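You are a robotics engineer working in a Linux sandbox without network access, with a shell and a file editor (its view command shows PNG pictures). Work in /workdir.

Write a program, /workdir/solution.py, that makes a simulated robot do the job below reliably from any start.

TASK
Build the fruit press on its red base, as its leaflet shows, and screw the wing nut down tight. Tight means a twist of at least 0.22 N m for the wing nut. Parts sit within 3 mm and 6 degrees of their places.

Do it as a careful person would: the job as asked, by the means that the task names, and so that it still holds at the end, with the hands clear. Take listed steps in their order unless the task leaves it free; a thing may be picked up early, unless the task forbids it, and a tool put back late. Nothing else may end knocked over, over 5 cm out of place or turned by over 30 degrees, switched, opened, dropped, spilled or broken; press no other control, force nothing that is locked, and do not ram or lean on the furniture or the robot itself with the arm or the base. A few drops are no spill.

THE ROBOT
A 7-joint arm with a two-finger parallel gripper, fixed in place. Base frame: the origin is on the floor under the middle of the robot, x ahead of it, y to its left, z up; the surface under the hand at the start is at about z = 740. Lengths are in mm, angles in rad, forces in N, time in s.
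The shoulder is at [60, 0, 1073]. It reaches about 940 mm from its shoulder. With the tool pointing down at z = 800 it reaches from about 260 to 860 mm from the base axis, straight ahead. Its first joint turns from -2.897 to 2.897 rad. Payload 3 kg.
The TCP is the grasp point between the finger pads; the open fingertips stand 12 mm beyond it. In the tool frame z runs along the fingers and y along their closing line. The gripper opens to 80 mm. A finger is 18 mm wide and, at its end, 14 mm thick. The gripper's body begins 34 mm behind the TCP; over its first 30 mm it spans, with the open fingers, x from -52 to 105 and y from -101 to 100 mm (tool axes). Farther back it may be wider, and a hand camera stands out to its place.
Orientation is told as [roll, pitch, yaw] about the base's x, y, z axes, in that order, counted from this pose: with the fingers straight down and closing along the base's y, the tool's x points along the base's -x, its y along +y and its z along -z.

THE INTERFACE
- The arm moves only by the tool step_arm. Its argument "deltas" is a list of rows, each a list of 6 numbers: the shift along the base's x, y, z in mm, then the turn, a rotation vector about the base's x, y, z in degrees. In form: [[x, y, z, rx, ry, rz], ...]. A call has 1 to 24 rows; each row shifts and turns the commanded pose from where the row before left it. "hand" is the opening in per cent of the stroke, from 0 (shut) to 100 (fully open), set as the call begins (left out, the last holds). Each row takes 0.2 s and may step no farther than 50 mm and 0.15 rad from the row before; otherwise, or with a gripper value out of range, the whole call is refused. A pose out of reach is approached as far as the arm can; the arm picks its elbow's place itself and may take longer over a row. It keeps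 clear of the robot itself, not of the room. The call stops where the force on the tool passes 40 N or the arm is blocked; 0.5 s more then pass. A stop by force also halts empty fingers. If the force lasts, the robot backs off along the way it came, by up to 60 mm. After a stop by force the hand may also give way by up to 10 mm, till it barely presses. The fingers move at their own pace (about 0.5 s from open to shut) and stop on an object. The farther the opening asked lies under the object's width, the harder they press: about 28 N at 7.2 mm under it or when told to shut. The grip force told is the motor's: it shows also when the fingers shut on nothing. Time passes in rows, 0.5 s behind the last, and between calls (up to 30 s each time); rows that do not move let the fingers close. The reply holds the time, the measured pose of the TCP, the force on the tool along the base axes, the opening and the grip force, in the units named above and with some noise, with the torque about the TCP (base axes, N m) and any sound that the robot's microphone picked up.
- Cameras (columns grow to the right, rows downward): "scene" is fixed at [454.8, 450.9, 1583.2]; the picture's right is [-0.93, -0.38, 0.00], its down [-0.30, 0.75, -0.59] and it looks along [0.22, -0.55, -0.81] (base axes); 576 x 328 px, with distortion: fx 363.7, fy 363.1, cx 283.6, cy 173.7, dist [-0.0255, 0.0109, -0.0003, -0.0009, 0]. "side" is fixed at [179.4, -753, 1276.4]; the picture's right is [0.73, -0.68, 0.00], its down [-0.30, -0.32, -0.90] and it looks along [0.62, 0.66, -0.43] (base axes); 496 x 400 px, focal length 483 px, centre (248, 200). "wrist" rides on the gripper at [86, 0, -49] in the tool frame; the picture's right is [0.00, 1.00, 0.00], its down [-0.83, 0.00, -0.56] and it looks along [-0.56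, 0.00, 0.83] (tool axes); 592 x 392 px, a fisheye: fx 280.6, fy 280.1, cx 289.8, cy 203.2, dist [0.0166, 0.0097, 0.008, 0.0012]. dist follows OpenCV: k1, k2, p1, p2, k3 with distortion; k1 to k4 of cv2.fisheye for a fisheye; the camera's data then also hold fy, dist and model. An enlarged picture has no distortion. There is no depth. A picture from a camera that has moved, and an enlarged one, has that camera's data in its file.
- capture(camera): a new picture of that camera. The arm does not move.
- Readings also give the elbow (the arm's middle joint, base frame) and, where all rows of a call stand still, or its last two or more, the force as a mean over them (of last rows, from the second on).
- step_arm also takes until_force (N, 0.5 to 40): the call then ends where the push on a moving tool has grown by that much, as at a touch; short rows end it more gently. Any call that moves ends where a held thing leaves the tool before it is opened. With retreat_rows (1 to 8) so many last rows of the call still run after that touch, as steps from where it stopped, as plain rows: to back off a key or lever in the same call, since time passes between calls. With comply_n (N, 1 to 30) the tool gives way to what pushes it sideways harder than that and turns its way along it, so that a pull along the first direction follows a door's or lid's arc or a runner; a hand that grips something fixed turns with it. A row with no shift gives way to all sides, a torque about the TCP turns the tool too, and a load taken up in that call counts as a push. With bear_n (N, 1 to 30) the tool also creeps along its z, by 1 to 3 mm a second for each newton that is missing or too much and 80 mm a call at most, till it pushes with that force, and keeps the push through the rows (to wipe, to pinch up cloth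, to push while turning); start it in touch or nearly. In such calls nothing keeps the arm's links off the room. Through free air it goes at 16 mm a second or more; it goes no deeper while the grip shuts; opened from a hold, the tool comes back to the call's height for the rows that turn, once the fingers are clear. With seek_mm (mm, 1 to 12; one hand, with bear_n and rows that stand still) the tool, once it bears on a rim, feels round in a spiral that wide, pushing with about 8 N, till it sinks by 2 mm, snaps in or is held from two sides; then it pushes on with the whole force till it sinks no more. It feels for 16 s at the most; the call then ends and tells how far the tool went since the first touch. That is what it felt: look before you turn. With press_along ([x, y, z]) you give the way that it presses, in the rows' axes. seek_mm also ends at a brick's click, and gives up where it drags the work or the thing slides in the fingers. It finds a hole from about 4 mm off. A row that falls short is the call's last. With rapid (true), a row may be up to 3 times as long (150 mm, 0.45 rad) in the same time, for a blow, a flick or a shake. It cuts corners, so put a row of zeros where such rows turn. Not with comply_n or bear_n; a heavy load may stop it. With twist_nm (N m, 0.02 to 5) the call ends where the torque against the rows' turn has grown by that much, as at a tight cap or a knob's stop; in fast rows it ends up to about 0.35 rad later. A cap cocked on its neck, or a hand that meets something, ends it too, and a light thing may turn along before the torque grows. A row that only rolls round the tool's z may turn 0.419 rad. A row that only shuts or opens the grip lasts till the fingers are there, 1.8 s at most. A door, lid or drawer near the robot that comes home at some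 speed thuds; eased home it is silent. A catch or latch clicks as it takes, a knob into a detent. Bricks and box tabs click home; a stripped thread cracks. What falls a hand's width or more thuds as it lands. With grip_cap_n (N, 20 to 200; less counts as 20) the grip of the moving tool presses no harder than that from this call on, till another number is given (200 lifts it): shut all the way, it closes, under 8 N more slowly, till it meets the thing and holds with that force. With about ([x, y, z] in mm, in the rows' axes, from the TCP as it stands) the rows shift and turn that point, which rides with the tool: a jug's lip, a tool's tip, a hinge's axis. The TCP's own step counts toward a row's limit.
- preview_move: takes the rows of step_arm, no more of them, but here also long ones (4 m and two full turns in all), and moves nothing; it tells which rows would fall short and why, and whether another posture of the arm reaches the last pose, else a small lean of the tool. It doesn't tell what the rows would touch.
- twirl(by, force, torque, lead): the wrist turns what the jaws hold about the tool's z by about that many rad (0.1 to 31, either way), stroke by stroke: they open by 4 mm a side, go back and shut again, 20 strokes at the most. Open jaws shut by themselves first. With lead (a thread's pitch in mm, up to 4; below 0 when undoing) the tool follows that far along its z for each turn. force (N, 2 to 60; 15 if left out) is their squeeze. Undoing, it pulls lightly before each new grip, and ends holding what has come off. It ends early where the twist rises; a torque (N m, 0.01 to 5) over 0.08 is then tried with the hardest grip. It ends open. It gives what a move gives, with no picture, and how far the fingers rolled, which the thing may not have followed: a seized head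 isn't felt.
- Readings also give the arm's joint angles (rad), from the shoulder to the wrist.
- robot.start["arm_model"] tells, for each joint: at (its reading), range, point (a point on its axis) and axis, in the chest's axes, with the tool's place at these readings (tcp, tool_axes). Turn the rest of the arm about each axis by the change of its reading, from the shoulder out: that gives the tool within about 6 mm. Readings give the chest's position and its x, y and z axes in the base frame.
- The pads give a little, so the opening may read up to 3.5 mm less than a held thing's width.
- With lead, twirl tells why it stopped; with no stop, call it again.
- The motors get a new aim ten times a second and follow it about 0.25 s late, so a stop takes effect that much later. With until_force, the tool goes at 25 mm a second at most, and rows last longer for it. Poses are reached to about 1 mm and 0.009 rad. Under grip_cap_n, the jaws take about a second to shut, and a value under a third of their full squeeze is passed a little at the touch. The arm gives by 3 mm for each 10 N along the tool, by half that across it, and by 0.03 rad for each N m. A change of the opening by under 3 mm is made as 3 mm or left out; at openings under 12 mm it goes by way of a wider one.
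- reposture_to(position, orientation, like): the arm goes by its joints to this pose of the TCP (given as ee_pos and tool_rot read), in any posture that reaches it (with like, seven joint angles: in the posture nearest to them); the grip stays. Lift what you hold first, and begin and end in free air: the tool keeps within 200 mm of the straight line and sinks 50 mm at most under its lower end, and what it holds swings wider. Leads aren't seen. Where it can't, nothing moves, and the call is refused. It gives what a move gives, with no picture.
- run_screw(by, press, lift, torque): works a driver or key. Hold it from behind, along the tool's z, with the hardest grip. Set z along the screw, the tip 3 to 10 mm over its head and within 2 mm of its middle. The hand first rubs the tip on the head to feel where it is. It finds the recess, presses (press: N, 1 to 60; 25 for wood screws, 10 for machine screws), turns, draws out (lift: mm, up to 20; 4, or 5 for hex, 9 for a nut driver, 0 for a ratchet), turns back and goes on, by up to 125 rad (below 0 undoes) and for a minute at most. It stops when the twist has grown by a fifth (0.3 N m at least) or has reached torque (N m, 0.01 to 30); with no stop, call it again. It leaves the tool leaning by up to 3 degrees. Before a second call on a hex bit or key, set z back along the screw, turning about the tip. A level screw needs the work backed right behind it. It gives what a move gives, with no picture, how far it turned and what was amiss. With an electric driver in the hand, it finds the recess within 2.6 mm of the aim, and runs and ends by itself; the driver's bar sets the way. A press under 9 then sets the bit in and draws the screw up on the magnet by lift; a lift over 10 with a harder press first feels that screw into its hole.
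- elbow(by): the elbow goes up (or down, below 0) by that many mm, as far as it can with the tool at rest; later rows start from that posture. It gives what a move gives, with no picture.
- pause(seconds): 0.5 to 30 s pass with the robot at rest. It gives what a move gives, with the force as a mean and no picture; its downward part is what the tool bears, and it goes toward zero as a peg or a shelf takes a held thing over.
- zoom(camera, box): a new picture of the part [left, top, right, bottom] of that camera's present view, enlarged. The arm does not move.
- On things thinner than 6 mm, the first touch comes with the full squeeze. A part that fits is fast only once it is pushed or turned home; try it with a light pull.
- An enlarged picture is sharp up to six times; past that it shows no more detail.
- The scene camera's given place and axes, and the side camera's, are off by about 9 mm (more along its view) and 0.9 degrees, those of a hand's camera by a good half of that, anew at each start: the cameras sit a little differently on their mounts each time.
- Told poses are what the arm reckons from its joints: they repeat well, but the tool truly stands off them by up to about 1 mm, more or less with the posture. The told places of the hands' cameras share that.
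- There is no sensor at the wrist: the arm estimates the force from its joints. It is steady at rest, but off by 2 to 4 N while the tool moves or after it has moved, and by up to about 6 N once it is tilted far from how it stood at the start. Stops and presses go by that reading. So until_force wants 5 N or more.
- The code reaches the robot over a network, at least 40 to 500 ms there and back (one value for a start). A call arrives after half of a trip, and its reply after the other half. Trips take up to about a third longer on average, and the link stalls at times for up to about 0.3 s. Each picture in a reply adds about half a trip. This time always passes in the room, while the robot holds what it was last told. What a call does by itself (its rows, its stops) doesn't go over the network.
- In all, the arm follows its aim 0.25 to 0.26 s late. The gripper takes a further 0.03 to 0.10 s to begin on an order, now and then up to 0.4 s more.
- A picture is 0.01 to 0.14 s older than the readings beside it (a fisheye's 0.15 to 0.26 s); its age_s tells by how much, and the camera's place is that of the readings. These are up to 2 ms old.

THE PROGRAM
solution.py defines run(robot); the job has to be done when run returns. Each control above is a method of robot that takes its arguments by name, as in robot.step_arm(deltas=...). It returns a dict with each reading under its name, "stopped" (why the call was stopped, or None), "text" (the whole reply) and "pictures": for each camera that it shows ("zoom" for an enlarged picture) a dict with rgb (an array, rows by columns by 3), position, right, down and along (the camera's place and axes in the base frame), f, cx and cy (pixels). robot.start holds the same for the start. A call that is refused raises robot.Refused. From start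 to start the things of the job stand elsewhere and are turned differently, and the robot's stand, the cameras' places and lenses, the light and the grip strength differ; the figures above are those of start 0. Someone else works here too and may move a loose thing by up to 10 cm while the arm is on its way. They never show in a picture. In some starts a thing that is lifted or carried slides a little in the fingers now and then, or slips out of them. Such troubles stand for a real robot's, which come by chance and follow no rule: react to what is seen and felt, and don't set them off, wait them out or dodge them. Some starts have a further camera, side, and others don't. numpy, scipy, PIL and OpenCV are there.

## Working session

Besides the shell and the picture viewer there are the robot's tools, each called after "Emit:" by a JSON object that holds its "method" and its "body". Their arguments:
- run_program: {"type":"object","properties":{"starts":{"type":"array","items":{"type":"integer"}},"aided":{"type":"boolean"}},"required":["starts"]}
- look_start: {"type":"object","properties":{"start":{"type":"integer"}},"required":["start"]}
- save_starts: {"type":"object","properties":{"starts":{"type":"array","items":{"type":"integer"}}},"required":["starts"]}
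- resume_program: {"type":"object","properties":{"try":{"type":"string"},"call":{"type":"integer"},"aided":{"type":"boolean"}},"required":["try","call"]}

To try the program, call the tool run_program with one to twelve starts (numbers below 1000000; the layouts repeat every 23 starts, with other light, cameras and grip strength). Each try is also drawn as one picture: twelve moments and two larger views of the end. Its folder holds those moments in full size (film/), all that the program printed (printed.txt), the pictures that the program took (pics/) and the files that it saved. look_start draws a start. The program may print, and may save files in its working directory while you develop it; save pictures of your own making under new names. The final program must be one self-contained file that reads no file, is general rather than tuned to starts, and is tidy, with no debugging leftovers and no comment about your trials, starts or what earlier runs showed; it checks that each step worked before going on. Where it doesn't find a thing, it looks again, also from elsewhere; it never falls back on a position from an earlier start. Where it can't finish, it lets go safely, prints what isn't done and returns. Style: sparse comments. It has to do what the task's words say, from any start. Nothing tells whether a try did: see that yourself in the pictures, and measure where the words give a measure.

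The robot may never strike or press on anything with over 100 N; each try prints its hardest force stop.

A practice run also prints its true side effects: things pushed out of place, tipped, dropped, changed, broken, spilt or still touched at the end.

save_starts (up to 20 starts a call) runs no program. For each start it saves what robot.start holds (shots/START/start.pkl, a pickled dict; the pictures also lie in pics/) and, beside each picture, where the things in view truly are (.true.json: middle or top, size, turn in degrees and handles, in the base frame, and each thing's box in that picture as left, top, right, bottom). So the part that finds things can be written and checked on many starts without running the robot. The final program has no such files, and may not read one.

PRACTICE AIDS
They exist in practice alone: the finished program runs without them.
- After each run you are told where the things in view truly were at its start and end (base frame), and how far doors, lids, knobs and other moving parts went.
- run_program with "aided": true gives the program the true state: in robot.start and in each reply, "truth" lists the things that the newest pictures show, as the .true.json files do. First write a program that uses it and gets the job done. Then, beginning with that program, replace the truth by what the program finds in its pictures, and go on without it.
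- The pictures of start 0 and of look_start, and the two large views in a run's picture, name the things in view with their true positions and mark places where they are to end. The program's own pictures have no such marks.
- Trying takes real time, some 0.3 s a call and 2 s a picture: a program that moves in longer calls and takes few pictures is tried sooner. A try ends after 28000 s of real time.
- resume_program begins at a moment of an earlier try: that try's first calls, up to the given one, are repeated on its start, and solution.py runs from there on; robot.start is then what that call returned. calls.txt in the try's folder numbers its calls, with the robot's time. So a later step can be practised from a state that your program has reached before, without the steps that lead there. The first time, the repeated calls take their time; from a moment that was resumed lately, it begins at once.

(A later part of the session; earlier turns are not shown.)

Emit:
{"method": "run_program", "body": {"starts": [3,4,5,6,7,8,9,10,11]}}

```text
start 3: the program ran to its end; ended at 564 s after 518 calls; force stops 0; side effects: fp collar is still touched; picture: runs/023_start3/film.png
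truly, at the start (base frame, mm): oak stave middle [733.0, 220.0, 788.0], turned 159.0 degrees; oak stave middle [719.0, 185.0, 788.0], turned 159.0 degrees; oak stave middle [706.0, 149.0, 788.0], turned 159.0 degrees; oak stave middle [692.0, 114.0, 788.0], turned 159.0 degrees; oak stave middle [678.0, 78.0, 788.0], turned 159.0 degrees; oak stave middle [776.0, 204.0, 788.0], turned 159.0 degrees; oak stave middle [762.0, 168.0, 788.0], turned 159.0 degrees; oak stave middle [749.0, 133.0, 788.0], turned 159.0 degrees; oak stave middle [735.0, 97.0, 788.0], turned 159.0 degrees; oak stave middle [721.0, 62.0, 788.0], turned 159.0 degrees; strainer plate middle [572.0, -151.0, 748.0], turned -153.0 degrees; pressing plate middle [569.0, -324.0, 753.0], turned -99.0 degrees; pressing block middle [809.0, -204.0, 752.0], turned -65.0 degrees; pressing block middle [782.0, -304.0, 752.0], turned -103.0 degrees; thrust collar middle [797.0, -415.0, 744.0], turned -9.0 degrees; top hoop middle [531.0, -6.0, 746.0], turned -42.0 degrees
truly, at the end (base frame, mm): oak stave middle [696.0, -143.0, 812.0], turned -108.0 degrees; oak stave middle [696.0, -56.0, 812.0], turned 108.0 degrees; oak stave middle [673.0, -127.0, 812.0], turned -144.0 degrees; oak stave middle [724.0, -56.0, 812.0], turned 72.0 degrees; oak stave middle [756.0, -100.0, 812.0], turned 0.0 degrees; oak stave middle [747.0, -73.0, 812.0], turned -144.0 degrees; oak stave middle [747.0, -127.0, 812.0], turned -36.0 degrees; oak stave middle [664.0, -100.0, 812.0], turned 180.0 degrees; oak stave middle [724.0, -144.0, 812.0], turned -72.0 degrees; oak stave middle [673.0, -73.0, 812.0], turned 144.0 degrees; strainer plate middle [710.0, -100.0, 778.0], turned -145.0 degrees; pressing plate middle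 [710.0, -100.0, 799.0], turned -75.0 degrees; pressing block middle [710.0, -101.0, 824.0], turned -76.0 degrees; pressing block middle [710.0, -100.0, 848.0], turned -78.0 degrees; thrust collar middle [704.0, -99.0, 987.0], turned 7.0 degrees; top hoop middle [709.0, -100.0, 853.0], turned -49.0 degrees
Stopped: the thrust collar does not go into its place. Not done: thrust collar, wing nut, tighten the wing nut

start 4: the program ran to its end; ended at 930 s after 656 calls; force stops 0; side effects: none; picture: runs/023_start4/film.png
truly, at the start (base frame, mm): oak stave middle [687.0, 435.0, 788.0], turned -177.0 degrees; oak stave middle [689.0, 397.0, 788.0], turned -177.0 degrees; oak stave middle [691.0, 359.0, 788.0], turned -177.0 degrees; oak stave middle [692.0, 321.0, 788.0], turned -177.0 degrees; oak stave middle [694.0, 283.0, 788.0], turned -177.0 degrees; oak stave middle [733.0, 437.0, 788.0], turned -177.0 degrees; oak stave middle [735.0, 399.0, 788.0], turned -177.0 degrees; oak stave middle [737.0, 361.0, 788.0], turned -177.0 degrees; oak stave middle [738.0, 323.0, 788.0], turned -177.0 degrees; oak stave middle [740.0, 285.0, 788.0], turned -177.0 degrees; strainer plate middle [429.0, 19.0, 748.0], turned 54.0 degrees; pressing plate middle [660.0, -179.0, 753.0], turned 98.0 degrees; pressing block middle [686.0, 1.0, 752.0], turned -123.0 degrees; pressing block middle [526.0, -153.0, 752.0], turned 58.0 degrees; thrust collar middle [527.0, 55.0, 744.0], turned 62.0 degrees; top hoop middle [446.0, 274.0, 746.0], turned -31.0 degrees
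truly, at the end (base frame, mm): oak stave middle [596.0, 106.0, 813.0], turned -108.0 degrees; oak stave middle [624.0, 194.0, 812.0], turned -108.0 degrees; oak stave middle [573.0, 123.0, 813.0], turned -144.0 degrees; oak stave middle [573.0, 177.0, 812.0], turned 144.0 degrees; oak stave middle [656.0, 150.0, 812.0], turned -1.0 degrees; oak stave middle [647.0, 177.0, 812.0], turned -144.0 degrees; oak stave middle [647.0, 123.0, 812.0], turned -37.0 degrees; oak stave middle [564.0, 150.0, 812.0], turned -180.0 degrees; oak stave middle [596.0, 194.0, 812.0], turned 108.0 degrees; oak stave middle [624.0, 106.0, 812.0], turned -72.0 degrees; strainer plate middle [610.0, 150.0, 778.0], turned 52.0 degrees; pressing plate middle [610.0, 150.0, 799.0], turned 130.0 degrees; pressing block middle [610.0, 150.0, 848.0], turned -93.0 degrees; pressing block middle [610.0, 150.0, 824.0], turned 91.0 degrees; thrust collar middle [610.0, 149.0, 864.0], turned 55.0 degrees; top hoop middle [610.0, 150.0, 853.0], turned -51.0 degrees
strainer: it could not be taken where it was last seen; trying again
The press is built and its wing nut is tight.

start 5: the program ran to its end; ended at 780 s after 647 calls; force stops 0; side effects: none; picture: runs/023_start5/film.png
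truly, at the start (base frame, mm): oak stave middle [681.0, 442.0, 788.0], turned -171.0 degrees; oak stave middle [687.0, 404.0, 788.0], turned -171.0 degrees; oak stave middle [693.0, 367.0, 788.0], turned -171.0 degrees; oak stave middle [698.0, 329.0, 788.0], turned -171.0 degrees; oak stave middle [704.0, 292.0, 788.0], turned -171.0 degrees; oak stave middle [726.0, 449.0, 788.0], turned -171.0 degrees; oak stave middle [732.0, 411.0, 788.0], turned -171.0 degrees; oak stave middle [738.0, 374.0, 788.0], turned -171.0 degrees; oak stave middle [744.0, 336.0, 788.0], turned -171.0 degrees; oak stave middle [750.0, 299.0, 788.0], turned -171.0 degrees; strainer plate middle [482.0, -118.0, 748.0], turned -5.0 degrees; pressing plate middle [714.0, 149.0, 753.0], turned 101.0 degrees; pressing block middle [557.0, 98.0, 752.0], turned 91.0 degrees; pressing block middle [519.0, 314.0, 752.0], turned 156.0 degrees; thrust collar middle [484.0, 41.0, 744.0], turned 168.0 degrees; top hoop middle [456.0, 596.0, 746.0], turned 149.0 degrees
truly, at the end (base frame, mm): oak stave middle [573.0, 223.0, 812.0], turned -144.0 degrees; oak stave middle [624.0, 206.0, 812.0], turned -72.0 degrees; oak stave middle [624.0, 294.0, 812.0], turned -108.0 degrees; oak stave middle [596.0, 294.0, 812.0], turned 108.0 degrees; oak stave middle [647.0, 277.0, 812.0], turned 36.0 degrees; oak stave middle [647.0, 223.0, 812.0], turned -36.0 degrees; oak stave middle [596.0, 206.0, 812.0], turned -108.0 degrees; oak stave middle [564.0, 250.0, 812.0], turned -180.0 degrees; oak stave middle [573.0, 277.0, 812.0], turned 144.0 degrees; oak stave middle [656.0, 250.0, 812.0], turned 1.0 degrees; strainer plate middle [610.0, 250.0, 778.0], turned 33.0 degrees; pressing plate middle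 [611.0, 250.0, 799.0], turned 128.0 degrees; pressing block middle [610.0, 250.0, 824.0], turned 89.0 degrees; pressing block middle [610.0, 250.0, 848.0], turned -154.0 degrees; thrust collar middle [610.0, 250.0, 864.0], turned -174.0 degrees; top hoop middle [610.0, 251.0, 853.0], turned 117.0 degrees
The press is built and its wing nut is tight.

start 6: the program ran to its end; ended at 803 s after 616 calls; force stops 0; side effects: none; picture: runs/023_start6/film.png
truly, at the start (base frame, mm): oak stave middle [599.0, 305.0, 788.0], turned -150.0 degrees; oak stave middle [618.0, 272.0, 788.0], turned -150.0 degrees; oak stave middle [637.0, 239.0, 788.0], turned -150.0 degrees; oak stave middle [657.0, 206.0, 788.0], turned -150.0 degrees; oak stave middle [676.0, 173.0, 788.0], turned -150.0 degrees; oak stave middle [639.0, 328.0, 788.0], turned -150.0 degrees; oak stave middle [658.0, 295.0, 788.0], turned -150.0 degrees; oak stave middle [677.0, 262.0, 788.0], turned -150.0 degrees; oak stave middle [696.0, 229.0, 788.0], turned -150.0 degrees; oak stave middle [715.0, 197.0, 788.0], turned -150.0 degrees; strainer plate middle [428.0, 29.0, 748.0], turned -92.0 degrees; pressing plate middle [659.0, -129.0, 753.0], turned 47.0 degrees; pressing block middle [534.0, -35.0, 752.0], turned 42.0 degrees; pressing block middle [613.0, -241.0, 752.0], turned 140.0 degrees; thrust collar middle [747.0, -121.0, 744.0], turned 155.0 degrees; top hoop middle [443.0, 152.0, 746.0], turned 169.0 degrees
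truly, at the end (base frame, mm): oak stave middle [656.0, 50.0, 812.0], turned 0.0 degrees; oak stave middle [573.0, 77.0, 812.0], turned 144.0 degrees; oak stave middle [573.0, 23.0, 812.0], turned -144.0 degrees; oak stave middle [624.0, 6.0, 812.0], turned -72.0 degrees; oak stave middle [624.0, 94.0, 812.0], turned -108.0 degrees; oak stave middle [596.0, 94.0, 812.0], turned 108.0 degrees; oak stave middle [564.0, 50.0, 812.0], turned -180.0 degrees; oak stave middle [596.0, 6.0, 812.0], turned -108.0 degrees; oak stave middle [647.0, 23.0, 812.0], turned -36.0 degrees; oak stave middle [648.0, 77.0, 812.0], turned -145.0 degrees; strainer plate middle [610.0, 50.0, 778.0], turned -94.0 degrees; pressing plate middle [610.0, 50.0, 799.0], turned 64.0 degrees; pressing block middle [610.0, 50.0, 824.0], turned -9.0 degrees; pressing block middle [611.0, 50.0, 848.0], turned 168.0 degrees; thrust collar middle [610.0, 50.0, 864.0], turned 170.0 degrees; top hoop middle [611.0, 49.0, 853.0], turned 151.0 degrees
The press is built and its wing nut is tight.

start 7: the program ran to its end; ended at 938 s after 636 calls; force stops 0; side effects: none; picture: runs/023_start7/film.png
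truly, at the start (base frame, mm): oak stave middle [729.0, 268.0, 788.0], turned -179.0 degrees; oak stave middle [730.0, 230.0, 788.0], turned -179.0 degrees; oak stave middle [731.0, 192.0, 788.0], turned -179.0 degrees; oak stave middle [731.0, 154.0, 788.0], turned -179.0 degrees; oak stave middle [732.0, 116.0, 788.0], turned -179.0 degrees; oak stave middle [775.0, 269.0, 788.0], turned -179.0 degrees; oak stave middle [776.0, 231.0, 788.0], turned -179.0 degrees; oak stave middle [777.0, 193.0, 788.0], turned -179.0 degrees; oak stave middle [777.0, 155.0, 788.0], turned -179.0 degrees; oak stave middle [778.0, 117.0, 788.0], turned -179.0 degrees; strainer plate middle [576.0, -303.0, 748.0], turned -55.0 degrees; pressing plate middle [707.0, -316.0, 753.0], turned 21.0 degrees; pressing block middle [633.0, -153.0, 752.0], turned 49.0 degrees; pressing block middle [752.0, -173.0, 752.0], turned 75.0 degrees; thrust collar middle [489.0, -173.0, 744.0], turned -112.0 degrees; top hoop middle [491.0, -18.0, 746.0], turned -156.0 degrees
truly, at the end (base frame, mm): oak stave middle [646.0, 44.0, 812.0], turned 108.0 degrees; oak stave middle [674.0, -44.0, 812.0], turned -72.0 degrees; oak stave middle [623.0, -27.0, 813.0], turned -144.0 degrees; oak stave middle [623.0, 27.0, 812.0], turned 144.0 degrees; oak stave middle [706.0, 0.0, 812.0], turned 0.0 degrees; oak stave middle [697.0, 27.0, 813.0], turned -144.0 degrees; oak stave middle [697.0, -27.0, 813.0], turned -36.0 degrees; oak stave middle [646.0, -44.0, 812.0], turned -108.0 degrees; oak stave middle [614.0, 0.0, 812.0], turned 179.0 degrees; oak stave middle [674.0, 44.0, 812.0], turned -108.0 degrees; strainer plate middle [661.0, 0.0, 778.0], turned -24.0 degrees; pressing plate middle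 [659.0, 0.0, 799.0], turned 46.0 degrees; pressing block middle [660.0, -1.0, 824.0], turned 108.0 degrees; pressing block middle [660.0, 0.0, 848.0], turned 89.0 degrees; thrust collar middle [660.0, 0.0, 864.0], turned -90.0 degrees; top hoop middle [659.0, 0.0, 854.0], turned -153.0 degrees
pressing block: it could not be taken where it was last seen; trying again
The press is built and its wing nut is tight.

start 8: the program ran to its end; ended at 248 s after 187 calls; force stops 0; side effects: none; picture: runs/023_start8/film.png
truly, at the start (base frame, mm): oak stave middle [700.0, 244.0, 788.0], turned 180.0 degrees; oak stave middle [700.0, 206.0, 788.0], turned 180.0 degrees; oak stave middle [699.0, 168.0, 788.0], turned 180.0 degrees; oak stave middle [699.0, 130.0, 788.0], turned 180.0 degrees; oak stave middle [699.0, 92.0, 788.0], turned 180.0 degrees; oak stave middle [746.0, 244.0, 788.0], turned 180.0 degrees; oak stave middle [746.0, 206.0, 788.0], turned 180.0 degrees; oak stave middle [745.0, 168.0, 788.0], turned 180.0 degrees; oak stave middle [745.0, 130.0, 788.0], turned 180.0 degrees; oak stave middle [745.0, 92.0, 788.0], turned 180.0 degrees; strainer plate middle [561.0, -457.0, 748.0], turned 20.0 degrees; pressing plate middle [579.0, -221.0, 753.0], turned 59.0 degrees; pressing block middle [753.0, -266.0, 752.0], turned -124.0 degrees; pressing block middle [401.0, -173.0, 752.0], turned 102.0 degrees; thrust collar middle [663.0, -386.0, 744.0], turned -103.0 degrees; top hoop middle [471.0, 20.0, 746.0], turned 103.0 degrees
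truly, at the end (base frame, mm): oak stave middle [700.0, 244.0, 788.0], turned 180.0 degrees; oak stave middle [570.0, 30.0, 745.0], turned -126.0 degrees; oak stave middle [623.0, -73.0, 812.0], turned 144.0 degrees; oak stave middle [675.0, -56.0, 812.0], turned 72.0 degrees; oak stave middle [706.0, -100.0, 812.0], turned 0.0 degrees; oak stave middle [746.0, 244.0, 788.0], turned 180.0 degrees; oak stave middle [746.0, 206.0, 788.0], turned 180.0 degrees; oak stave middle [745.0, 168.0, 788.0], turned 180.0 degrees; oak stave middle [745.0, 130.0, 788.0], turned 180.0 degrees; oak stave middle [745.0, 92.0, 788.0], turned 180.0 degrees; strainer plate middle [660.0, -100.0, 778.0], turned 60.0 degrees; pressing plate middle [579.0, -221.0, 753.0], turned 59.0 degrees; pressing block middle [753.0, -266.0, 752.0], turned -124.0 degrees; pressing block middle [401.0, -173.0, 752.0], turned 102.0 degrees; thrust collar middle [663.0, -386.0, 744.0], turned -103.0 degrees; top hoop middle [471.0, 20.0, 746.0], turned 103.0 degrees
stave 4: it slipped out of the fingers; trying again
stave 4: the stave is not where it was seen; trying again
stave 4: the stave is not where it was seen; trying again
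stave 4: the stave is not where it was seen; trying again
stave 4: the fingers shut on no stave; trying again
stave 4: the stave is not where it was seen; trying again
Stopped: stave 4 failed again and again. Not done: stave 4, stave 5, stave 6, stave 7, stave 8, stave 9, stave 10, pressing plate, top hoop, pressing block, pressing block, thrust collar, wing nut, tighten the wing nut

start 9: the program ran to its end; ended at 531 s after 450 calls; force stops 6, the hardest at 41 N; side effects: none; picture: runs/023_start9/film.png
truly, at the start (base frame, mm): oak stave middle [687.0, 279.0, 788.0], turned -160.0 degrees; oak stave middle [700.0, 243.0, 788.0], turned -160.0 degrees; oak stave middle [713.0, 207.0, 788.0], turned -160.0 degrees; oak stave middle [726.0, 172.0, 788.0], turned -160.0 degrees; oak stave middle [739.0, 136.0, 788.0], turned -160.0 degrees; oak stave middle [730.0, 294.0, 788.0], turned -160.0 degrees; oak stave middle [743.0, 259.0, 788.0], turned -160.0 degrees; oak stave middle [756.0, 223.0, 788.0], turned -160.0 degrees; oak stave middle [769.0, 187.0, 788.0], turned -160.0 degrees; oak stave middle [782.0, 151.0, 788.0], turned -160.0 degrees; strainer plate middle [499.0, -78.0, 748.0], turned -53.0 degrees; pressing plate middle [707.0, -175.0, 753.0], turned 39.0 degrees; pressing block middle [394.0, -144.0, 752.0], turned 179.0 degrees; pressing block middle [687.0, -398.0, 752.0], turned -104.0 degrees; thrust collar middle [766.0, -35.0, 744.0], turned 36.0 degrees; top hoop middle [527.0, 209.0, 746.0], turned -78.0 degrees
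truly, at the end (base frame, mm): oak stave middle [706.0, -50.0, 812.0], turned 0.0 degrees; oak stave middle [674.0, -7.0, 813.0], turned 72.0 degrees; oak stave middle [623.0, -23.0, 812.0], turned 144.0 degrees; oak stave middle [623.0, -77.0, 812.0], turned -144.0 degrees; oak stave middle [674.0, -94.0, 812.0], turned -72.0 degrees; oak stave middle [646.0, -7.0, 813.0], turned 108.0 degrees; oak stave middle [614.0, -50.0, 812.0], turned -180.0 degrees; oak stave middle [646.0, -94.0, 812.0], turned -108.0 degrees; oak stave middle [697.0, -77.0, 812.0], turned -36.0 degrees; oak stave middle [697.0, -23.0, 812.0], turned -144.0 degrees; strainer plate middle [660.0, -50.0, 778.0], turned -42.0 degrees; pressing plate middle [660.0, -50.0, 799.0], turned 67.0 degrees; pressing block middle [659.0, -50.0, 824.0], turned -163.0 degrees; pressing block middle [659.0, -50.0, 848.0], turned -76.0 degrees; thrust collar middle [766.0, -35.0, 744.0], turned 36.0 degrees; top hoop middle [659.0, -51.0, 854.0], turned -106.0 degrees
thrust collar: the hand did not get where it was sent; trying again
thrust collar: the hand did not get where it was sent; trying again
thrust collar: the hand did not get where it was sent; trying again
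thrust collar: the hand did not get where it was sent; trying again
thrust collar: the hand did not get where it was sent; trying again
thrust collar: the hand did not get where it was sent; trying again
Stopped: thrust collar failed again and again. Not done: thrust collar, wing nut, tighten the wing nut

start 10: the program ran to its end; ended at 520 s after 454 calls; force stops 5, the hardest at 40 N; side effects: none; picture: runs/023_start10/film.png
truly, at the start (base frame, mm): oak stave middle [680.0, 311.0, 788.0], turned 148.0 degrees; oak stave middle [661.0, 278.0, 788.0], turned 148.0 degrees; oak stave middle [641.0, 246.0, 788.0], turned 148.0 degrees; oak stave middle [621.0, 213.0, 788.0], turned 148.0 degrees; oak stave middle [601.0, 181.0, 788.0], turned 148.0 degrees; oak stave middle [720.0, 287.0, 788.0], turned 148.0 degrees; oak stave middle [700.0, 254.0, 788.0], turned 148.0 degrees; oak stave middle [680.0, 222.0, 788.0], turned 148.0 degrees; oak stave middle [660.0, 189.0, 788.0], turned 148.0 degrees; oak stave middle [640.0, 157.0, 788.0], turned 148.0 degrees; strainer plate middle [598.0, -198.0, 748.0], turned -139.0 degrees; pressing plate middle [438.0, 36.0, 753.0], turned 61.0 degrees; pressing block middle [719.0, 77.0, 752.0], turned -109.0 degrees; pressing block middle [709.0, -238.0, 752.0], turned -22.0 degrees; thrust collar middle [755.0, -71.0, 744.0], turned -91.0 degrees; top hoop middle [496.0, 198.0, 746.0], turned 3.0 degrees
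truly, at the end (base frame, mm): oak stave middle [624.0, 94.0, 813.0], turned -107.0 degrees; oak stave middle [624.0, 6.0, 813.0], turned -73.0 degrees; oak stave middle [572.0, 24.0, 813.0], turned -144.0 degrees; oak stave middle [572.0, 77.0, 812.0], turned 144.0 degrees; oak stave middle [658.0, 50.0, 813.0], turned 0.0 degrees; oak stave middle [596.0, 94.0, 813.0], turned 109.0 degrees; oak stave middle [564.0, 50.0, 812.0], turned 180.0 degrees; oak stave middle [596.0, 6.0, 813.0], turned -109.0 degrees; oak stave middle [649.0, 22.0, 813.0], turned -36.0 degrees; oak stave middle [648.0, 78.0, 813.0], turned 36.0 degrees; strainer plate middle [611.0, 50.0, 778.0], turned -102.0 degrees; pressing plate middle [609.0, 50.0, 799.0], turned 59.0 degrees; pressing block middle [719.0, 77.0, 752.0], turned -109.0 degrees; pressing block middle [610.0, 50.0, 824.0], turned 3.0 degrees; thrust collar middle [755.0, -71.0, 744.0], turned -91.0 degrees; top hoop middle [616.0, 49.0, 857.0], turned -15.0 degrees
strainer: it could not be taken where it was last seen; trying again
pressing block: the hand did not get where it was sent; trying again
pressing block: the hand did not get where it was sent; trying again
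pressing block: the hand did not get where it was sent; trying again
pressing block: the hand did not get where it was sent; trying again
pressing block: the hand did not get where it was sent; trying again
pressing block: it could not be taken where it was last seen; trying again
Stopped: pressing block failed again and again. Not done: pressing block, thrust collar, wing nut, tighten the wing nut

start 11: the program ran to its end; ended at 628 s after 475 calls; force stops 6, the hardest at 40 N; side effects: none; picture: runs/023_start11/film.png
truly, at the start (base frame, mm): oak stave middle [693.0, 359.0, 788.0], turned -176.0 degrees; oak stave middle [696.0, 321.0, 788.0], turned -176.0 degrees; oak stave middle [698.0, 283.0, 788.0], turned -176.0 degrees; oak stave middle [701.0, 246.0, 788.0], turned -176.0 degrees; oak stave middle [703.0, 208.0, 788.0], turned -176.0 degrees; oak stave middle [739.0, 362.0, 788.0], turned -176.0 degrees; oak stave middle [741.0, 324.0, 788.0], turned -176.0 degrees; oak stave middle [744.0, 287.0, 788.0], turned -176.0 degrees; oak stave middle [747.0, 249.0, 788.0], turned -176.0 degrees; oak stave middle [749.0, 211.0, 788.0], turned -176.0 degrees; strainer plate middle [400.0, 168.0, 748.0], turned 131.0 degrees; pressing plate middle [644.0, -326.0, 753.0], turned -52.0 degrees; pressing block middle [456.0, -37.0, 752.0], turned 133.0 degrees; pressing block middle [515.0, -137.0, 752.0], turned 158.0 degrees; thrust collar middle [706.0, -126.0, 744.0], turned -63.0 degrees; top hoop middle [488.0, 341.0, 746.0], turned -120.0 degrees
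truly, at the end (base frame, mm): oak stave middle [567.0, 52.0, 813.0], turned 180.0 degrees; oak stave middle [624.0, 94.0, 812.0], turned -108.0 degrees; oak stave middle [576.0, 23.0, 813.0], turned -144.0 degrees; oak stave middle [573.0, 77.0, 813.0], turned 144.0 degrees; oak stave middle [656.0, 50.0, 812.0], turned 0.0 degrees; oak stave middle [647.0, 77.0, 812.0], turned -144.0 degrees; oak stave middle [647.0, 23.0, 812.0], turned -36.0 degrees; oak stave middle [596.0, 6.0, 812.0], turned -109.0 degrees; oak stave middle [596.0, 94.0, 812.0], turned 108.0 degrees; oak stave middle [623.0, 9.0, 813.0], turned -72.0 degrees; strainer plate middle [610.0, 50.0, 778.0], turned 112.0 degrees; pressing plate middle [609.0, 50.0, 799.0], turned -17.0 degrees; pressing block middle [610.0, 50.0, 824.0], turned 143.0 degrees; pressing block middle [610.0, 50.0, 848.0], turned 180.0 degrees; thrust collar middle [610.0, 50.0, 864.0], turned -47.0 degrees; top hoop middle [586.0, 10.0, 830.0], turned 150.0 degrees
wing nut: the hand did not get where it was sent; trying again
wing nut: the hand did not get where it was sent; trying again
wing nut: the hand did not get where it was sent; trying again
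wing nut: the hand did not get where it was sent; trying again
wing nut: the hand did not get where it was sent; trying again
wing nut: the hand did not get where it was sent; trying again
Stopped: wing nut failed again and again. Not done: wing nut, tighten the wing nut
```

```bash
cd /workdir; for s in 3 9 10 11; do echo == $s; tail -22 runs/023_start$s/log.txt | cut -c1-220; done; grep -B5 "left the tool" runs/023_start8/moves.txt | cut -c1-200
```

```text
== 3
[64 496] held thrust collar [-0.   -0.02  0.03] -0.0 deg 0.84
[64 496] touched 7.5 of 45.5 [0 0]
[64 496] touched 7.2 of 45.5 [-0.05  1.6 ]
[64 496] touched 7.3 of 45.5 [-1.41  0.76]
[64 496] touched 7.4 of 45.5 [-1.36 -0.85]
[64 496] touched 7.3 of 45.5 [ 0.06 -1.6 ]
[64 496] touched 8.1 of 45.5 [ 1.42 -0.74]
[64 496] touched 8.8 of 45.5 [1.35 0.86]
[65 522] held thrust collar [0.3  0.25 0.77] 5.2 deg 0.89
[65 522] touched 6.0 of 45.5 [0 0]
[65 522] touched 6.1 of 45.5 [-0.05  1.6 ]
[65 522] touched 4.8 of 45.5 [-1.41  0.76]
[65 522] touched 5.0 of 45.5 [-1.36 -0.85]
[65 522] touched 4.7 of 45.5 [ 0.06 -1.6 ]
[65 522] touched 5.0 of 45.5 [ 1.42 -0.74]
[65 522] touched 4.9 of 45.5 [1.35 0.86]
[65 522] touched 5.1 of 45.5 [-3.19 -0.19]
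[65 522] touched 4.9 of 45.5 [-1.43 -2.86]
[65 522] touched 4.5 of 45.5 [ 1.77 -2.66]
[65 522] touched 6.3 of 45.5 [3.19 0.21]
[65 522] touched 4.9 of 45.5 [1.4  2.88]
[65 522] touched 4.8 of 45.5 [-1.8   2.65]
== 9
[54 432] grip pressing block -11.0 397.52 [ 395.67 -142.76  758.89] [-0.4  0.   0. ] 64
[55 436] last look [-1.03 -0.36 -0.04] 0.77
[56 449] held pressing block [ 0.54  0.32 -0.11] 0.0 deg 0.89
[56 449] release [659.6 -49.4 872.4] 48.3 of 47.5
[57 461] seat pressing block [-0.12 -0.06  0.81] 0.48 [0.19 0.25]
[57 461] grip pressing block -11.0 93.81 [ 687.59 -396.28  758.89] [-0.56  0.    0.  ] 64
[58 465] last look [ 0.06 -1.06 -0.  ] 0.77
[59 477] held pressing block [ 0.13  0.31 -0.17] 0.1 deg 0.89
[59 477] release [660.1 -49.4 875.1] 45.4 of 47.0
[60 490] seat pressing block [-0.17 -0.12  1.19] 0.52 [0.02 0.03]
[60 490] grip thrust collar 26.86 -8.86 [766.21 -35.03 753.89] [-0.05  0.    0.  ] 46
[60 490]   ! 496.3 [766.  -34.4 809.5] ['stopped in row 4: the force on the tool passed its limit at 40 N (the readings are from af']
[60 490] grip thrust collar 26.86 -8.86 [766.21 -35.03 753.89] [-0.05  0.    0.  ] 46
[60 490]   ! 503.9 [767.2 -35.3 809.8] ['stopped in row 4: the force on the tool passed its limit at 40 N (the readings are from af']
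[60 490] grip thrust collar 26.86 -8.86 [766.21 -35.03 753.89] [-0.05  0.    0.  ] 46
[60 490]   ! 510.3 [766.5 -35.5 804.6] ['stopped in row 4: the force on the tool passed its limit at 41 N (the readings are from af']
[60 490] grip thrust collar 26.86 -8.86 [766.21 -35.03 753.89] [-0.05  0.    0.  ] 46
[60 490]   ! 516.4 [766.4 -34.6 810.8] ['stopped in row 4: the force on the tool passed its limit at 40 N (the readings are from af']
[60 490] grip thrust collar 26.86 -8.86 [766.21 -35.03 753.89] [-0.05  0.    0.  ] 46
[60 490]   ! 522.6 [766.6 -35.2 809.7] ['stopped in row 4: the force on the tool passed its limit at 40 N (the readings are from af']
[60 490] grip thrust collar 26.86 -8.86 [766.21 -35.03 753.89] [-0.05  0.    0.  ] 46
[60 490]   ! 528.8 [765.5 -34.8 809.9] ['stopped in row 4: the force on the tool passed its limit at 40 N (the readings are from af']
== 10
[55 426] last look [0.16 0.13 0.  ] 0.75
[56 437] held top hoop [ 0.52 -0.02  0.05] 0.3 deg 0.80
[56 437] release [605.5  96.1 870.3] 0.8 of 1.0
[57 446] seat top hoop [0.19 0.09 0.27] 0.88 [ 0.51 -0.05]
[57 446] grip pressing block -11.0 37.93 [ 709.76 -239.07  758.79] [-0.35  0.    0.  ] 64
[58 452] last look [-0.44  0.29 -0.  ] 0.76
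[59 463] held pressing block [-0.21 -0.28  0.28] 0.1 deg 0.89
[59 463] release [610.5  49.5 872.4] 48.2 of 47.5
[60 475] seat pressing block [-0.08  0.1   0.52] 0.35 [0.24 0.32]
[60 475] grip pressing block 26.71 -8.61 [719.61  76.38 758.79] [0.38 0.   0.  ] 64
[60 475]   ! 481.5 [720.3  76.5 811.9] ['stopped in row 4: the force on the tool passed its limit at 40 N (the readings are from af']
[60 475] grip pressing block 26.71 -8.61 [719.61  76.38 758.79] [0.38 0.   0.  ] 64
[60 475]   ! 487.3 [719.8  75.9 831.5] ['stopped in row 4: the force on the tool passed its limit at 40 N (the readings are from af']
[60 475] grip pressing block 26.71 -8.61 [719.61  76.38 758.79] [0.38 0.   0.  ] 64
[60 475]   ! 493.2 [720.1  75.5 830.5] ['stopped in row 4: the force on the tool passed its limit at 40 N (the readings are from af']
[60 475] grip pressing block 26.71 -8.61 [719.61  76.38 758.79] [0.38 0.   0.  ] 64
[60 475]   ! 499.1 [720.7  77.2 829. ] ['stopped in row 4: the force on the tool passed its limit at 40 N (the readings are from af']
[60 475] grip pressing block 26.71 -8.61 [719.61  76.38 758.79] [0.38 0.   0.  ] 64
[60 475]   ! 505.1 [721.   76.5 829.7] ['stopped in row 4: the force on the tool passed its limit at 40 N (the readings are from af']
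[60 475] grip pressing block 26.71 -8.61 [719.61  76.38 758.79] [0.38 0.   0.  ] 64
[61 512] last look [-0.52  0.16  0.02] 0.56
[62 520] stock [('block', [719.7, 77.2], 0.97), ('collar', [755.7, -71.9], 0.98), ('nut', [386.1, 201.0], 0.74)]
== 11
[57 525] grip pressing block -11.0 30.09 [ 516.15 -135.99  759.  ] [-0.29  0.    0.  ] 64
[58 532] last look [-0.82 -0.97  0.03] 0.74
[59 546] held pressing block [0.46 0.06 0.14] -0.0 deg 0.89
[59 546] release [610.3  49.9 872.9] 47.5 of 47.0
[60 560] seat pressing block [-0.2   0.08  2.5 ] 0.55 [0.05 0.06]
[60 560] grip thrust collar -11.0 39.63 [ 706.46 -126.16  754.  ] [-0.19  0.    0.  ] 46
[61 565] last look [ 0.27 -0.44 -0.11] 0.7
[62 578] held thrust collar [0.05 0.11 0.08] -0.1 deg 0.92
[62 578] release [610.6  49.8 874.4] 40.9 of 41.5
[63 591] seat thrust collar [-0.18  0.2   1.12] 0.51 [0.2  1.19]
[63 591] grip wing nut 27.2 -8.93 [501.26  57.07 757.  ] [0.79 0.   0.  ] 41
[63 591]   ! 598.0 [503.2  56.5 824.4] ['stopped in row 4: the force on the tool passed its limit at 40 N (the readings are from af']
[63 591] grip wing nut 27.2 -8.93 [501.26  57.07 757.  ] [0.79 0.   0.  ] 41
[63 591]   ! 603.2 [499.3  54.5 788.9] ['stopped in row 4: the force on the tool passed its limit at 40 N (the readings are from af']
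[63 591] grip wing nut 27.2 -8.93 [501.26  57.07 757.  ] [0.79 0.   0.  ] 41
[63 591]   ! 608.7 [500.5  56.7 790.1] ['stopped in row 4: the force on the tool passed its limit at 40 N (the readings are from af']
[63 591] grip wing nut 27.2 -8.93 [501.26  57.07 757.  ] [0.79 0.   0.  ] 41
[63 591]   ! 614.0 [501.8  55.7 790.7] ['stopped in row 4: the force on the tool passed its limit at 40 N (the readings are from af']
[63 591] grip wing nut 27.2 -8.93 [501.26  57.07 757.  ] [0.79 0.   0.  ] 41
[63 591]   ! 619.3 [500.9  57.1 790.1] ['stopped in row 4: the force on the tool passed its limit at 40 N (the readings are from af']
[63 591] grip wing nut 27.2 -8.93 [501.26  57.07 757.  ] [0.79 0.   0.  ] 41
[63 591]   ! 624.9 [501.2  56.8 790.1] ['stopped in row 4: the force on the tool passed its limit at 40 N (the readings are from af']
211.1 6 [ -0.   0. -18.   0.   0.   0.] {'until_force': 7} -> [700.7 204.8 829.5] [-0.  0. -0.] F [-1.1, 0.5, -1.1] [-0.07, -0.24, 0.17] op 25.5 elb [292.1, 139.9, 1255.1] 
212.4 2 [0. 0. 0. 0. 0. 0.] {'hand': 0.0} -> [700.6 204.8 829.5] [-0.  0. -0.] F [-1.4, 0.4, -1.0] [-0.07, -0.27, 0.17] op 21.3 elb [291.8, 140.8, 1255.1] 
214.0 4 [ 0.  0. 24.  0.  0.  0.] {} -> [700.2 204.8 852.4] [-0.  0. -0.] F [-0.3, 1.2, 0.8] [-0.08, -0.21, 0.15] op 21.3 elb [285.0, 137.0, 1267.0] 
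215.2 2 [ 0.   0.  77.2  0.   0.   0. ] {} -> [700.6 204.7 930.4] [-0.  0. -0.] F [-0.7, 0.8, 1.5] [-0.21, -0.04, 0.1] op 21.3 elb [261.8, 122.1, 1298.2] 
216.4 2 [ 0.1  0.  77.6 -0.  -0.  -0. ] {} -> [ 700.9  205.2 1008.1] [-0.  0. -0.] F [-0.1, 0.2, -0.8] [-0.16, -0.07, 0.16] op 21.3 elb [244.9, 107.9, 1320.0] 
218.6 8 [ -77.7 -331.5   -0.1    0.1    0.    36.2] {} -> [ 626.7 -109.5 1007.9] [ 0.61 -0.01  0.  ] F [-0.8, -0.4, 1.4] [0.09, -0.15, 0.0] op 0.0 elb [193.1, 3.3, 1371.0] ['heard: thud', 'stopped in 
```

```bash
cd /workdir; for s in 9 10 11; do echo == $s; grep -m1 -B4 -A3 "force on\|passed" runs/023_start$s/moves.txt | cut -c1-290; done; grep -h "seat" runs/023_start*/log.txt | sort -k4,5 | cut -c1-150
```

```text
== 9
490.8 1 [0. 0. 0. 0. 0. 0.] {} -> [683.1 -51.1 990.4] [-0.08  0.09 -0.  ] F [1.5, 1.3, 1.1] [-0.1, 0.12, 0.09] op 79.9 elb [262.1, 104.1, 1306.9] 
492.8 1 [-0.  -0.  -0.1 -0.1 -0.   0.1] {'hand': 57.5} -> [683.1 -51.1 990.4] [-0.08  0.09 -0.  ] F [1.6, 1.4, 1.1] [-0.11, 0.13, 0.08] op 45.9 elb [262.1, 104.1, 1306.9] 
493.9 2 [ 61.8  16.1 -46.5  -0.2  -5.1   1.9] {'hand': 57.5} -> [744.7 -35.2 943.9] [-0.05  0.   -0.  ] F [0.1, 2.0, 2.4] [-0.28, -0.1, 0.08] op 45.9 elb [302.9, 105.0, 1263.1] 
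494.7 1 [ 21.3   0.  -14.    0.   -0.    0. ] {} -> [765.7 -34.6 929.8] [-0.05  0.    0.  ] F [-0.2, 0.8, -0.3] [-0.06, -0.17, -0.05] op 45.9 elb [320.0, 99.1, 1243.0] 
496.3 4 [   0.1   -0.1 -146.     0.     0.    -0. ] {'hand': 57.5} -> [766.  -34.4 809.5] [-0.05  0.01  0.  ] F [1.6, -0.5, 4.6] [0.1, 0.41, 0.02] op 45.9 elb [348.9, 103.8, 1185.1] ['stopped in row 4: the force on the tool passed its limit at 40 N (the readings are from af']
498.2 3 [  0.    0.  120.4   0.    0.    0. ] {} -> [766.  -34.9 928.8] [-0.05  0.01  0.  ] F [2.6, 0.0, -1.1] [0.07, 0.22, 0.06] op 45.9 elb [322.1, 102.0, 1240.1] 
499.8 1 [0.  0.  0.2 0.  0.  0. ] {} -> [766.  -34.8 928.9] [-0.05  0.01  0.  ] F [2.5, -0.1, -1.0] [0.08, 0.19, 0.07] op 45.9 elb [322.1, 102.0, 1240.1] 
500.8 1 [-21.1  -0.2  14.2  -0.   -0.3   0. ] {'hand': 57.5} -> [745.2 -35.  943.4] [-0.05  0.    0.  ] F [0.4, -0.6, 0.6] [0.09, -0.1, -0.09] op 45.9 elb [304.0, 107.1, 1261.0] 
== 10
135.0 1 [0. 0. 0. 0. 0. 0.] {} -> [656.4  49.3 936.2] [3.13 0.   0.  ] F [0.2, 0.6, 0.3] [-0.19, -0.05, 0.06] op 21.4 elb [230.1, 70.8, 1341.9] 
136.1 1 [0.4 1.  0.1 0.  0.5 0.1] {} -> [657.4  50.4 936.3] [ 3.14 -0.01  0.01] F [0.0, -0.4, -0.3] [-0.03, 0.01, 0.09] op 21.4 elb [232.0, 72.2, 1341.0] 
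137.1 2 [ -0.1  -0.  -60.    0.    0.    0. ] {} -> [657.5  50.4 877.1] [ 3.14 -0.01  0.  ] F [-0.2, 0.2, 0.5] [-0.04, -0.04, 0.12] op 21.4 elb [257.1, 88.0, 1318.1] 
137.9 1 [-0.1 -0.  -6.2  0.   0.   0. ] {} -> [657.4  50.2 870.2] [ 3.14 -0.01  0.  ] F [-0.5, -0.1, 0.6] [0.01, -0.01, 0.15] op 21.4 elb [260.1, 89.0, 1315.1] 
139.7 5 [ -0.1   0.  -13.7   0.    0.    0. ] {'until_force': 7} -> [657.4  50.9 864.1] [ 3.15 -0.01  0.  ] F [0.4, -0.7, 1.2] [0.03, -0.05, 0.05] op 21.4 elb [263.1, 90.1, 1312.0] ['stopped in row 5: the force on the tool changed by as much as was asked; the commanded pos']
140.4 1 [-0.4 -0.6  6.2  0.   0.   0. ] {} -> [656.9  49.6 869.7] [ 3.15 -0.01  0.  ] F [0.1, -0.5, 0.2] [0.08, -0.07, -0.02] op 21.4 elb [261.0, 88.1, 1314.9] 
141.6 2 [ 0.   0.1 66.1  0.   0.   0. ] {} -> [656.8  50.1 935.8] [ 3.14 -0.01  0.01] F [0.3, 0.3, -0.5] [-0.11, 0.0, 0.03] op 21.4 elb [231.9, 71.1, 1341.0] 
142.4 1 [0. 0. 0. 0. 0. 0.] {} -> [656.8  50.1 935.8] [ 3.14 -0.01  0.  ] F [0.1, 0.3, -0.5] [-0.12, -0.01, 0.03] op 21.4 elb [231.9, 71.1, 1341.0] 
== 11
591.4 1 [0. 0. 0. 0. 0. 0.] {} -> [640.7  53.3 977.3] [0.09 0.09 0.  ] F [1.1, 0.7, 1.0] [-0.03, 0.15, -0.12] op 79.9 elb [213.2, 74.8, 1350.9] 
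592.8 1 [0. 0. 0. 0. 0. 0.] {} -> [640.7  53.3 977.3] [0.09 0.09 0.  ] F [1.1, 0.6, 1.0] [-0.02, 0.14, -0.14] op 79.9 elb [213.2, 74.8, 1350.9] 
594.2 1 [ 0.1  0.2  0.3  0.1 -0.   0. ] {'hand': 51.25} -> [640.7  53.3 977.3] [0.09 0.09 0.  ] F [1.1, 0.6, 1.0] [-0.01, 0.15, -0.14] op 41.0 elb [213.2, 74.8, 1350.9] 
596.3 6 [-139.4    3.8  -33.3    1.9   -4.6   40. ] {'hand': 51.25} -> [501.4  56.9 944.4] [ 0.79 -0.    0.  ] F [1.5, -0.2, -0.5] [0.05, 0.31, 0.1] op 41.0 elb [113.0, -23.1, 1394.0] 
598.0 4 [  -0.     0.  -157.1   -0.    -0.    -0. ] {'hand': 51.25} -> [503.2  56.5 824.4] [ 0.79 -0.   -0.01] F [0.2, 0.0, 4.8] [-0.08, -0.03, 0.04] op 41.0 elb [198.2, 79.0, 1358.0] ['stopped in row 4: the force on the tool passed its limit at 40 N (the readings are from af']
599.3 3 [  0.    0.  105.6   0.    0.    0. ] {} -> [501.8  56.1 929.5] [0.79 0.   0.  ] F [-0.6, 0.6, 1.0] [-0.01, 0.03, 0.03] op 41.0 elb [124.0, -15.1, 1392.9] 
600.3 1 [-1.1 -0.3 14.1  0.2  0.3  0. ] {'hand': 51.25} -> [501.3  56.4 943.1] [ 0.79 -0.    0.01] F [-1.0, 1.1, 0.4] [-0.06, -0.04, 0.08] op 41.0 elb [115.1, -26.0, 1394.0] 
601.4 1 [-0.4  0.9  0.2 -0.1 -0.1  0.3] {'hand': 51.25} -> [501.2  57.4 944.2] [0.8 0.  0. ] F [1.4, -0.2, 2.9] [0.06, 0.26, 0.1] op 41.0 elb [114.0, -27.0, 1394.1] 
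[57 461] seat pressing block [-0.12 -0.06  0.81] 0.48 [0.19 0.25]
[57 525] seat pressing block [ 0.21  0.26 -0.84] 0.71 [0.22 0.28]
[58 446] seat pressing block [-0.13 -0.24  1.28] 0.34 [0.19 0.3 ]
[58 467] seat pressing block [ 0.01  0.05 -1.21] 0.69 [0.17 0.28]
[58 485] seat pressing block [-0.14 -0.15 -1.3 ] 0.61 [0.17 0.22]
[59 568] seat pressing block [-0.   -0.32 -1.42] 0.71 [0.2  0.32]
[60 475] seat pressing block [-0.08  0.1   0.52] 0.35 [0.24 0.32]
[60 490] seat pressing block [-0.17 -0.12  1.19] 0.52 [0.02 0.03]
[60 553] seat pressing block [-0.03 -0.27  1.49] 0.4 [0.2  0.27]
[60 560] seat pressing block [-0.2   0.08  2.5 ] 0.55 [0.05 0.06]
[61 474] seat pressing block [-0.21 -0.2   1.78] 0.48 [0.02 0.02]
[61 498] seat pressing block [-0.1  -0.07  2.55] 0.53 [0.03 0.04]
[61 515] seat pressing block [ 0.09 -0.    3.04] 0.65 [0.01 0.01]
[62 602] seat pressing block [-0.17  0.04  0.8 ] 0.47 [0.04 0.08]
[63 588] seat pressing block [-0.12 -0.27  1.07] 0.48 [0.02 0.03]
[51 405] seat pressing plate [-0.01  0.06  0.3 ] 0.62 [0.31 0.26]
[51 461] seat pressing plate [ 0.07  0.03 -0.68] 0.65 [0.3  0.29]
[51 488] seat pressing plate [-0.02 -0.01 -0.91] 0.65 [0.27 0.29]
[52 391] seat pressing plate [-0.01  0.03  0.01] 0.59 [0.08 0.05]
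[52 409] seat pressing plate [ 0.12 -0.05  2.36] 0.74 [0.16 0.15]
[52 425] seat pressing plate [ 0.06 -0.09  0.31] 0.71 [0.45 0.56]
[54 422] seat pressing plate [-0.05 -0.22 -0.37] 0.54 [0.16 0.21]
[54 489] seat pressing plate [-0.03 -0.15  0.33] 0.64 [0.3  0.29]
[18 103] seat strainer [ 0.14  0.1  -0.85] 0.72 [-0.01 -0.  ]
[18 109] seat strainer [ 0.13 -0.13 -0.85] 0.79 [-0.01 -0.  ]
[18 113] seat strainer [ 0.27 -0.43 -1.67] 0.74 [-0.   -0.01]
[18 116] seat strainer [ 0.21 -0.06 -1.54] 0.79 [-0.01 -0.  ]
[19 103] seat strainer [ 0.31  0.07 -1.79] 0.89 [-0.02 -0.  ]
[20 114] seat strainer [ 0.31 -0.1   0.5 ] 0.6 [-0.01 -0.  ]
[21 132] seat strainer [ 0.36 -0.19  0.51] 0.7 [0.   0.01]
[18 97] seat strainer [0.15 0.07 0.34] 0.69 [-0.01 -0.  ]
[18 120] seat strainer [0.3  0.01 0.77] 0.7 [-0.01  0.  ]
[63 591] seat thrust collar [-0.18  0.2   1.12] 0.51 [0.2  1.19]
[64 525] seat thrust collar [-0.02 -0.06  0.3 ] 0.53 [0.13 0.74]
[64 544] seat thrust collar [-0.16  0.12 -0.32] 0.49 [0.14 0.63]
[65 636] seat thrust collar [-0.14  0.02  0.92] 0.55 [0.13 0.78]
[66 623] seat thrust collar [ 0.02 -0.35  2.16] 0.36 [0.16 0.99]
[54 432] seat top hoop [-0.14 -0.25 -0.08] 0.92 [ 0.38 -0.04]
[54 490] seat top hoop [0.54 0.13 0.03] 0.89 [ 0.55 -0.  ]
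[54 520] seat top hoop [-0.49 -0.22 -0.06] 0.94 [ 0.48 -0.06]
[55 415] seat top hoop [ 0.21 -0.09 -0.18] 0.91 [ 0.46 -0.06]
[55 436] seat top hoop [0.16 0.23 0.17] 0.87 [ 0.63 -0.01]
[55 452] seat top hoop [0.38 0.07 1.14] 0.75 [ 0.41 -0.04]
[57 446] seat top hoop [0.19 0.09 0.27] 0.88 [ 0.51 -0.05]
[57 520] seat top hoop [ 0.3  -0.2  -0.18] 0.92 [ 0.57 -0.01]
```

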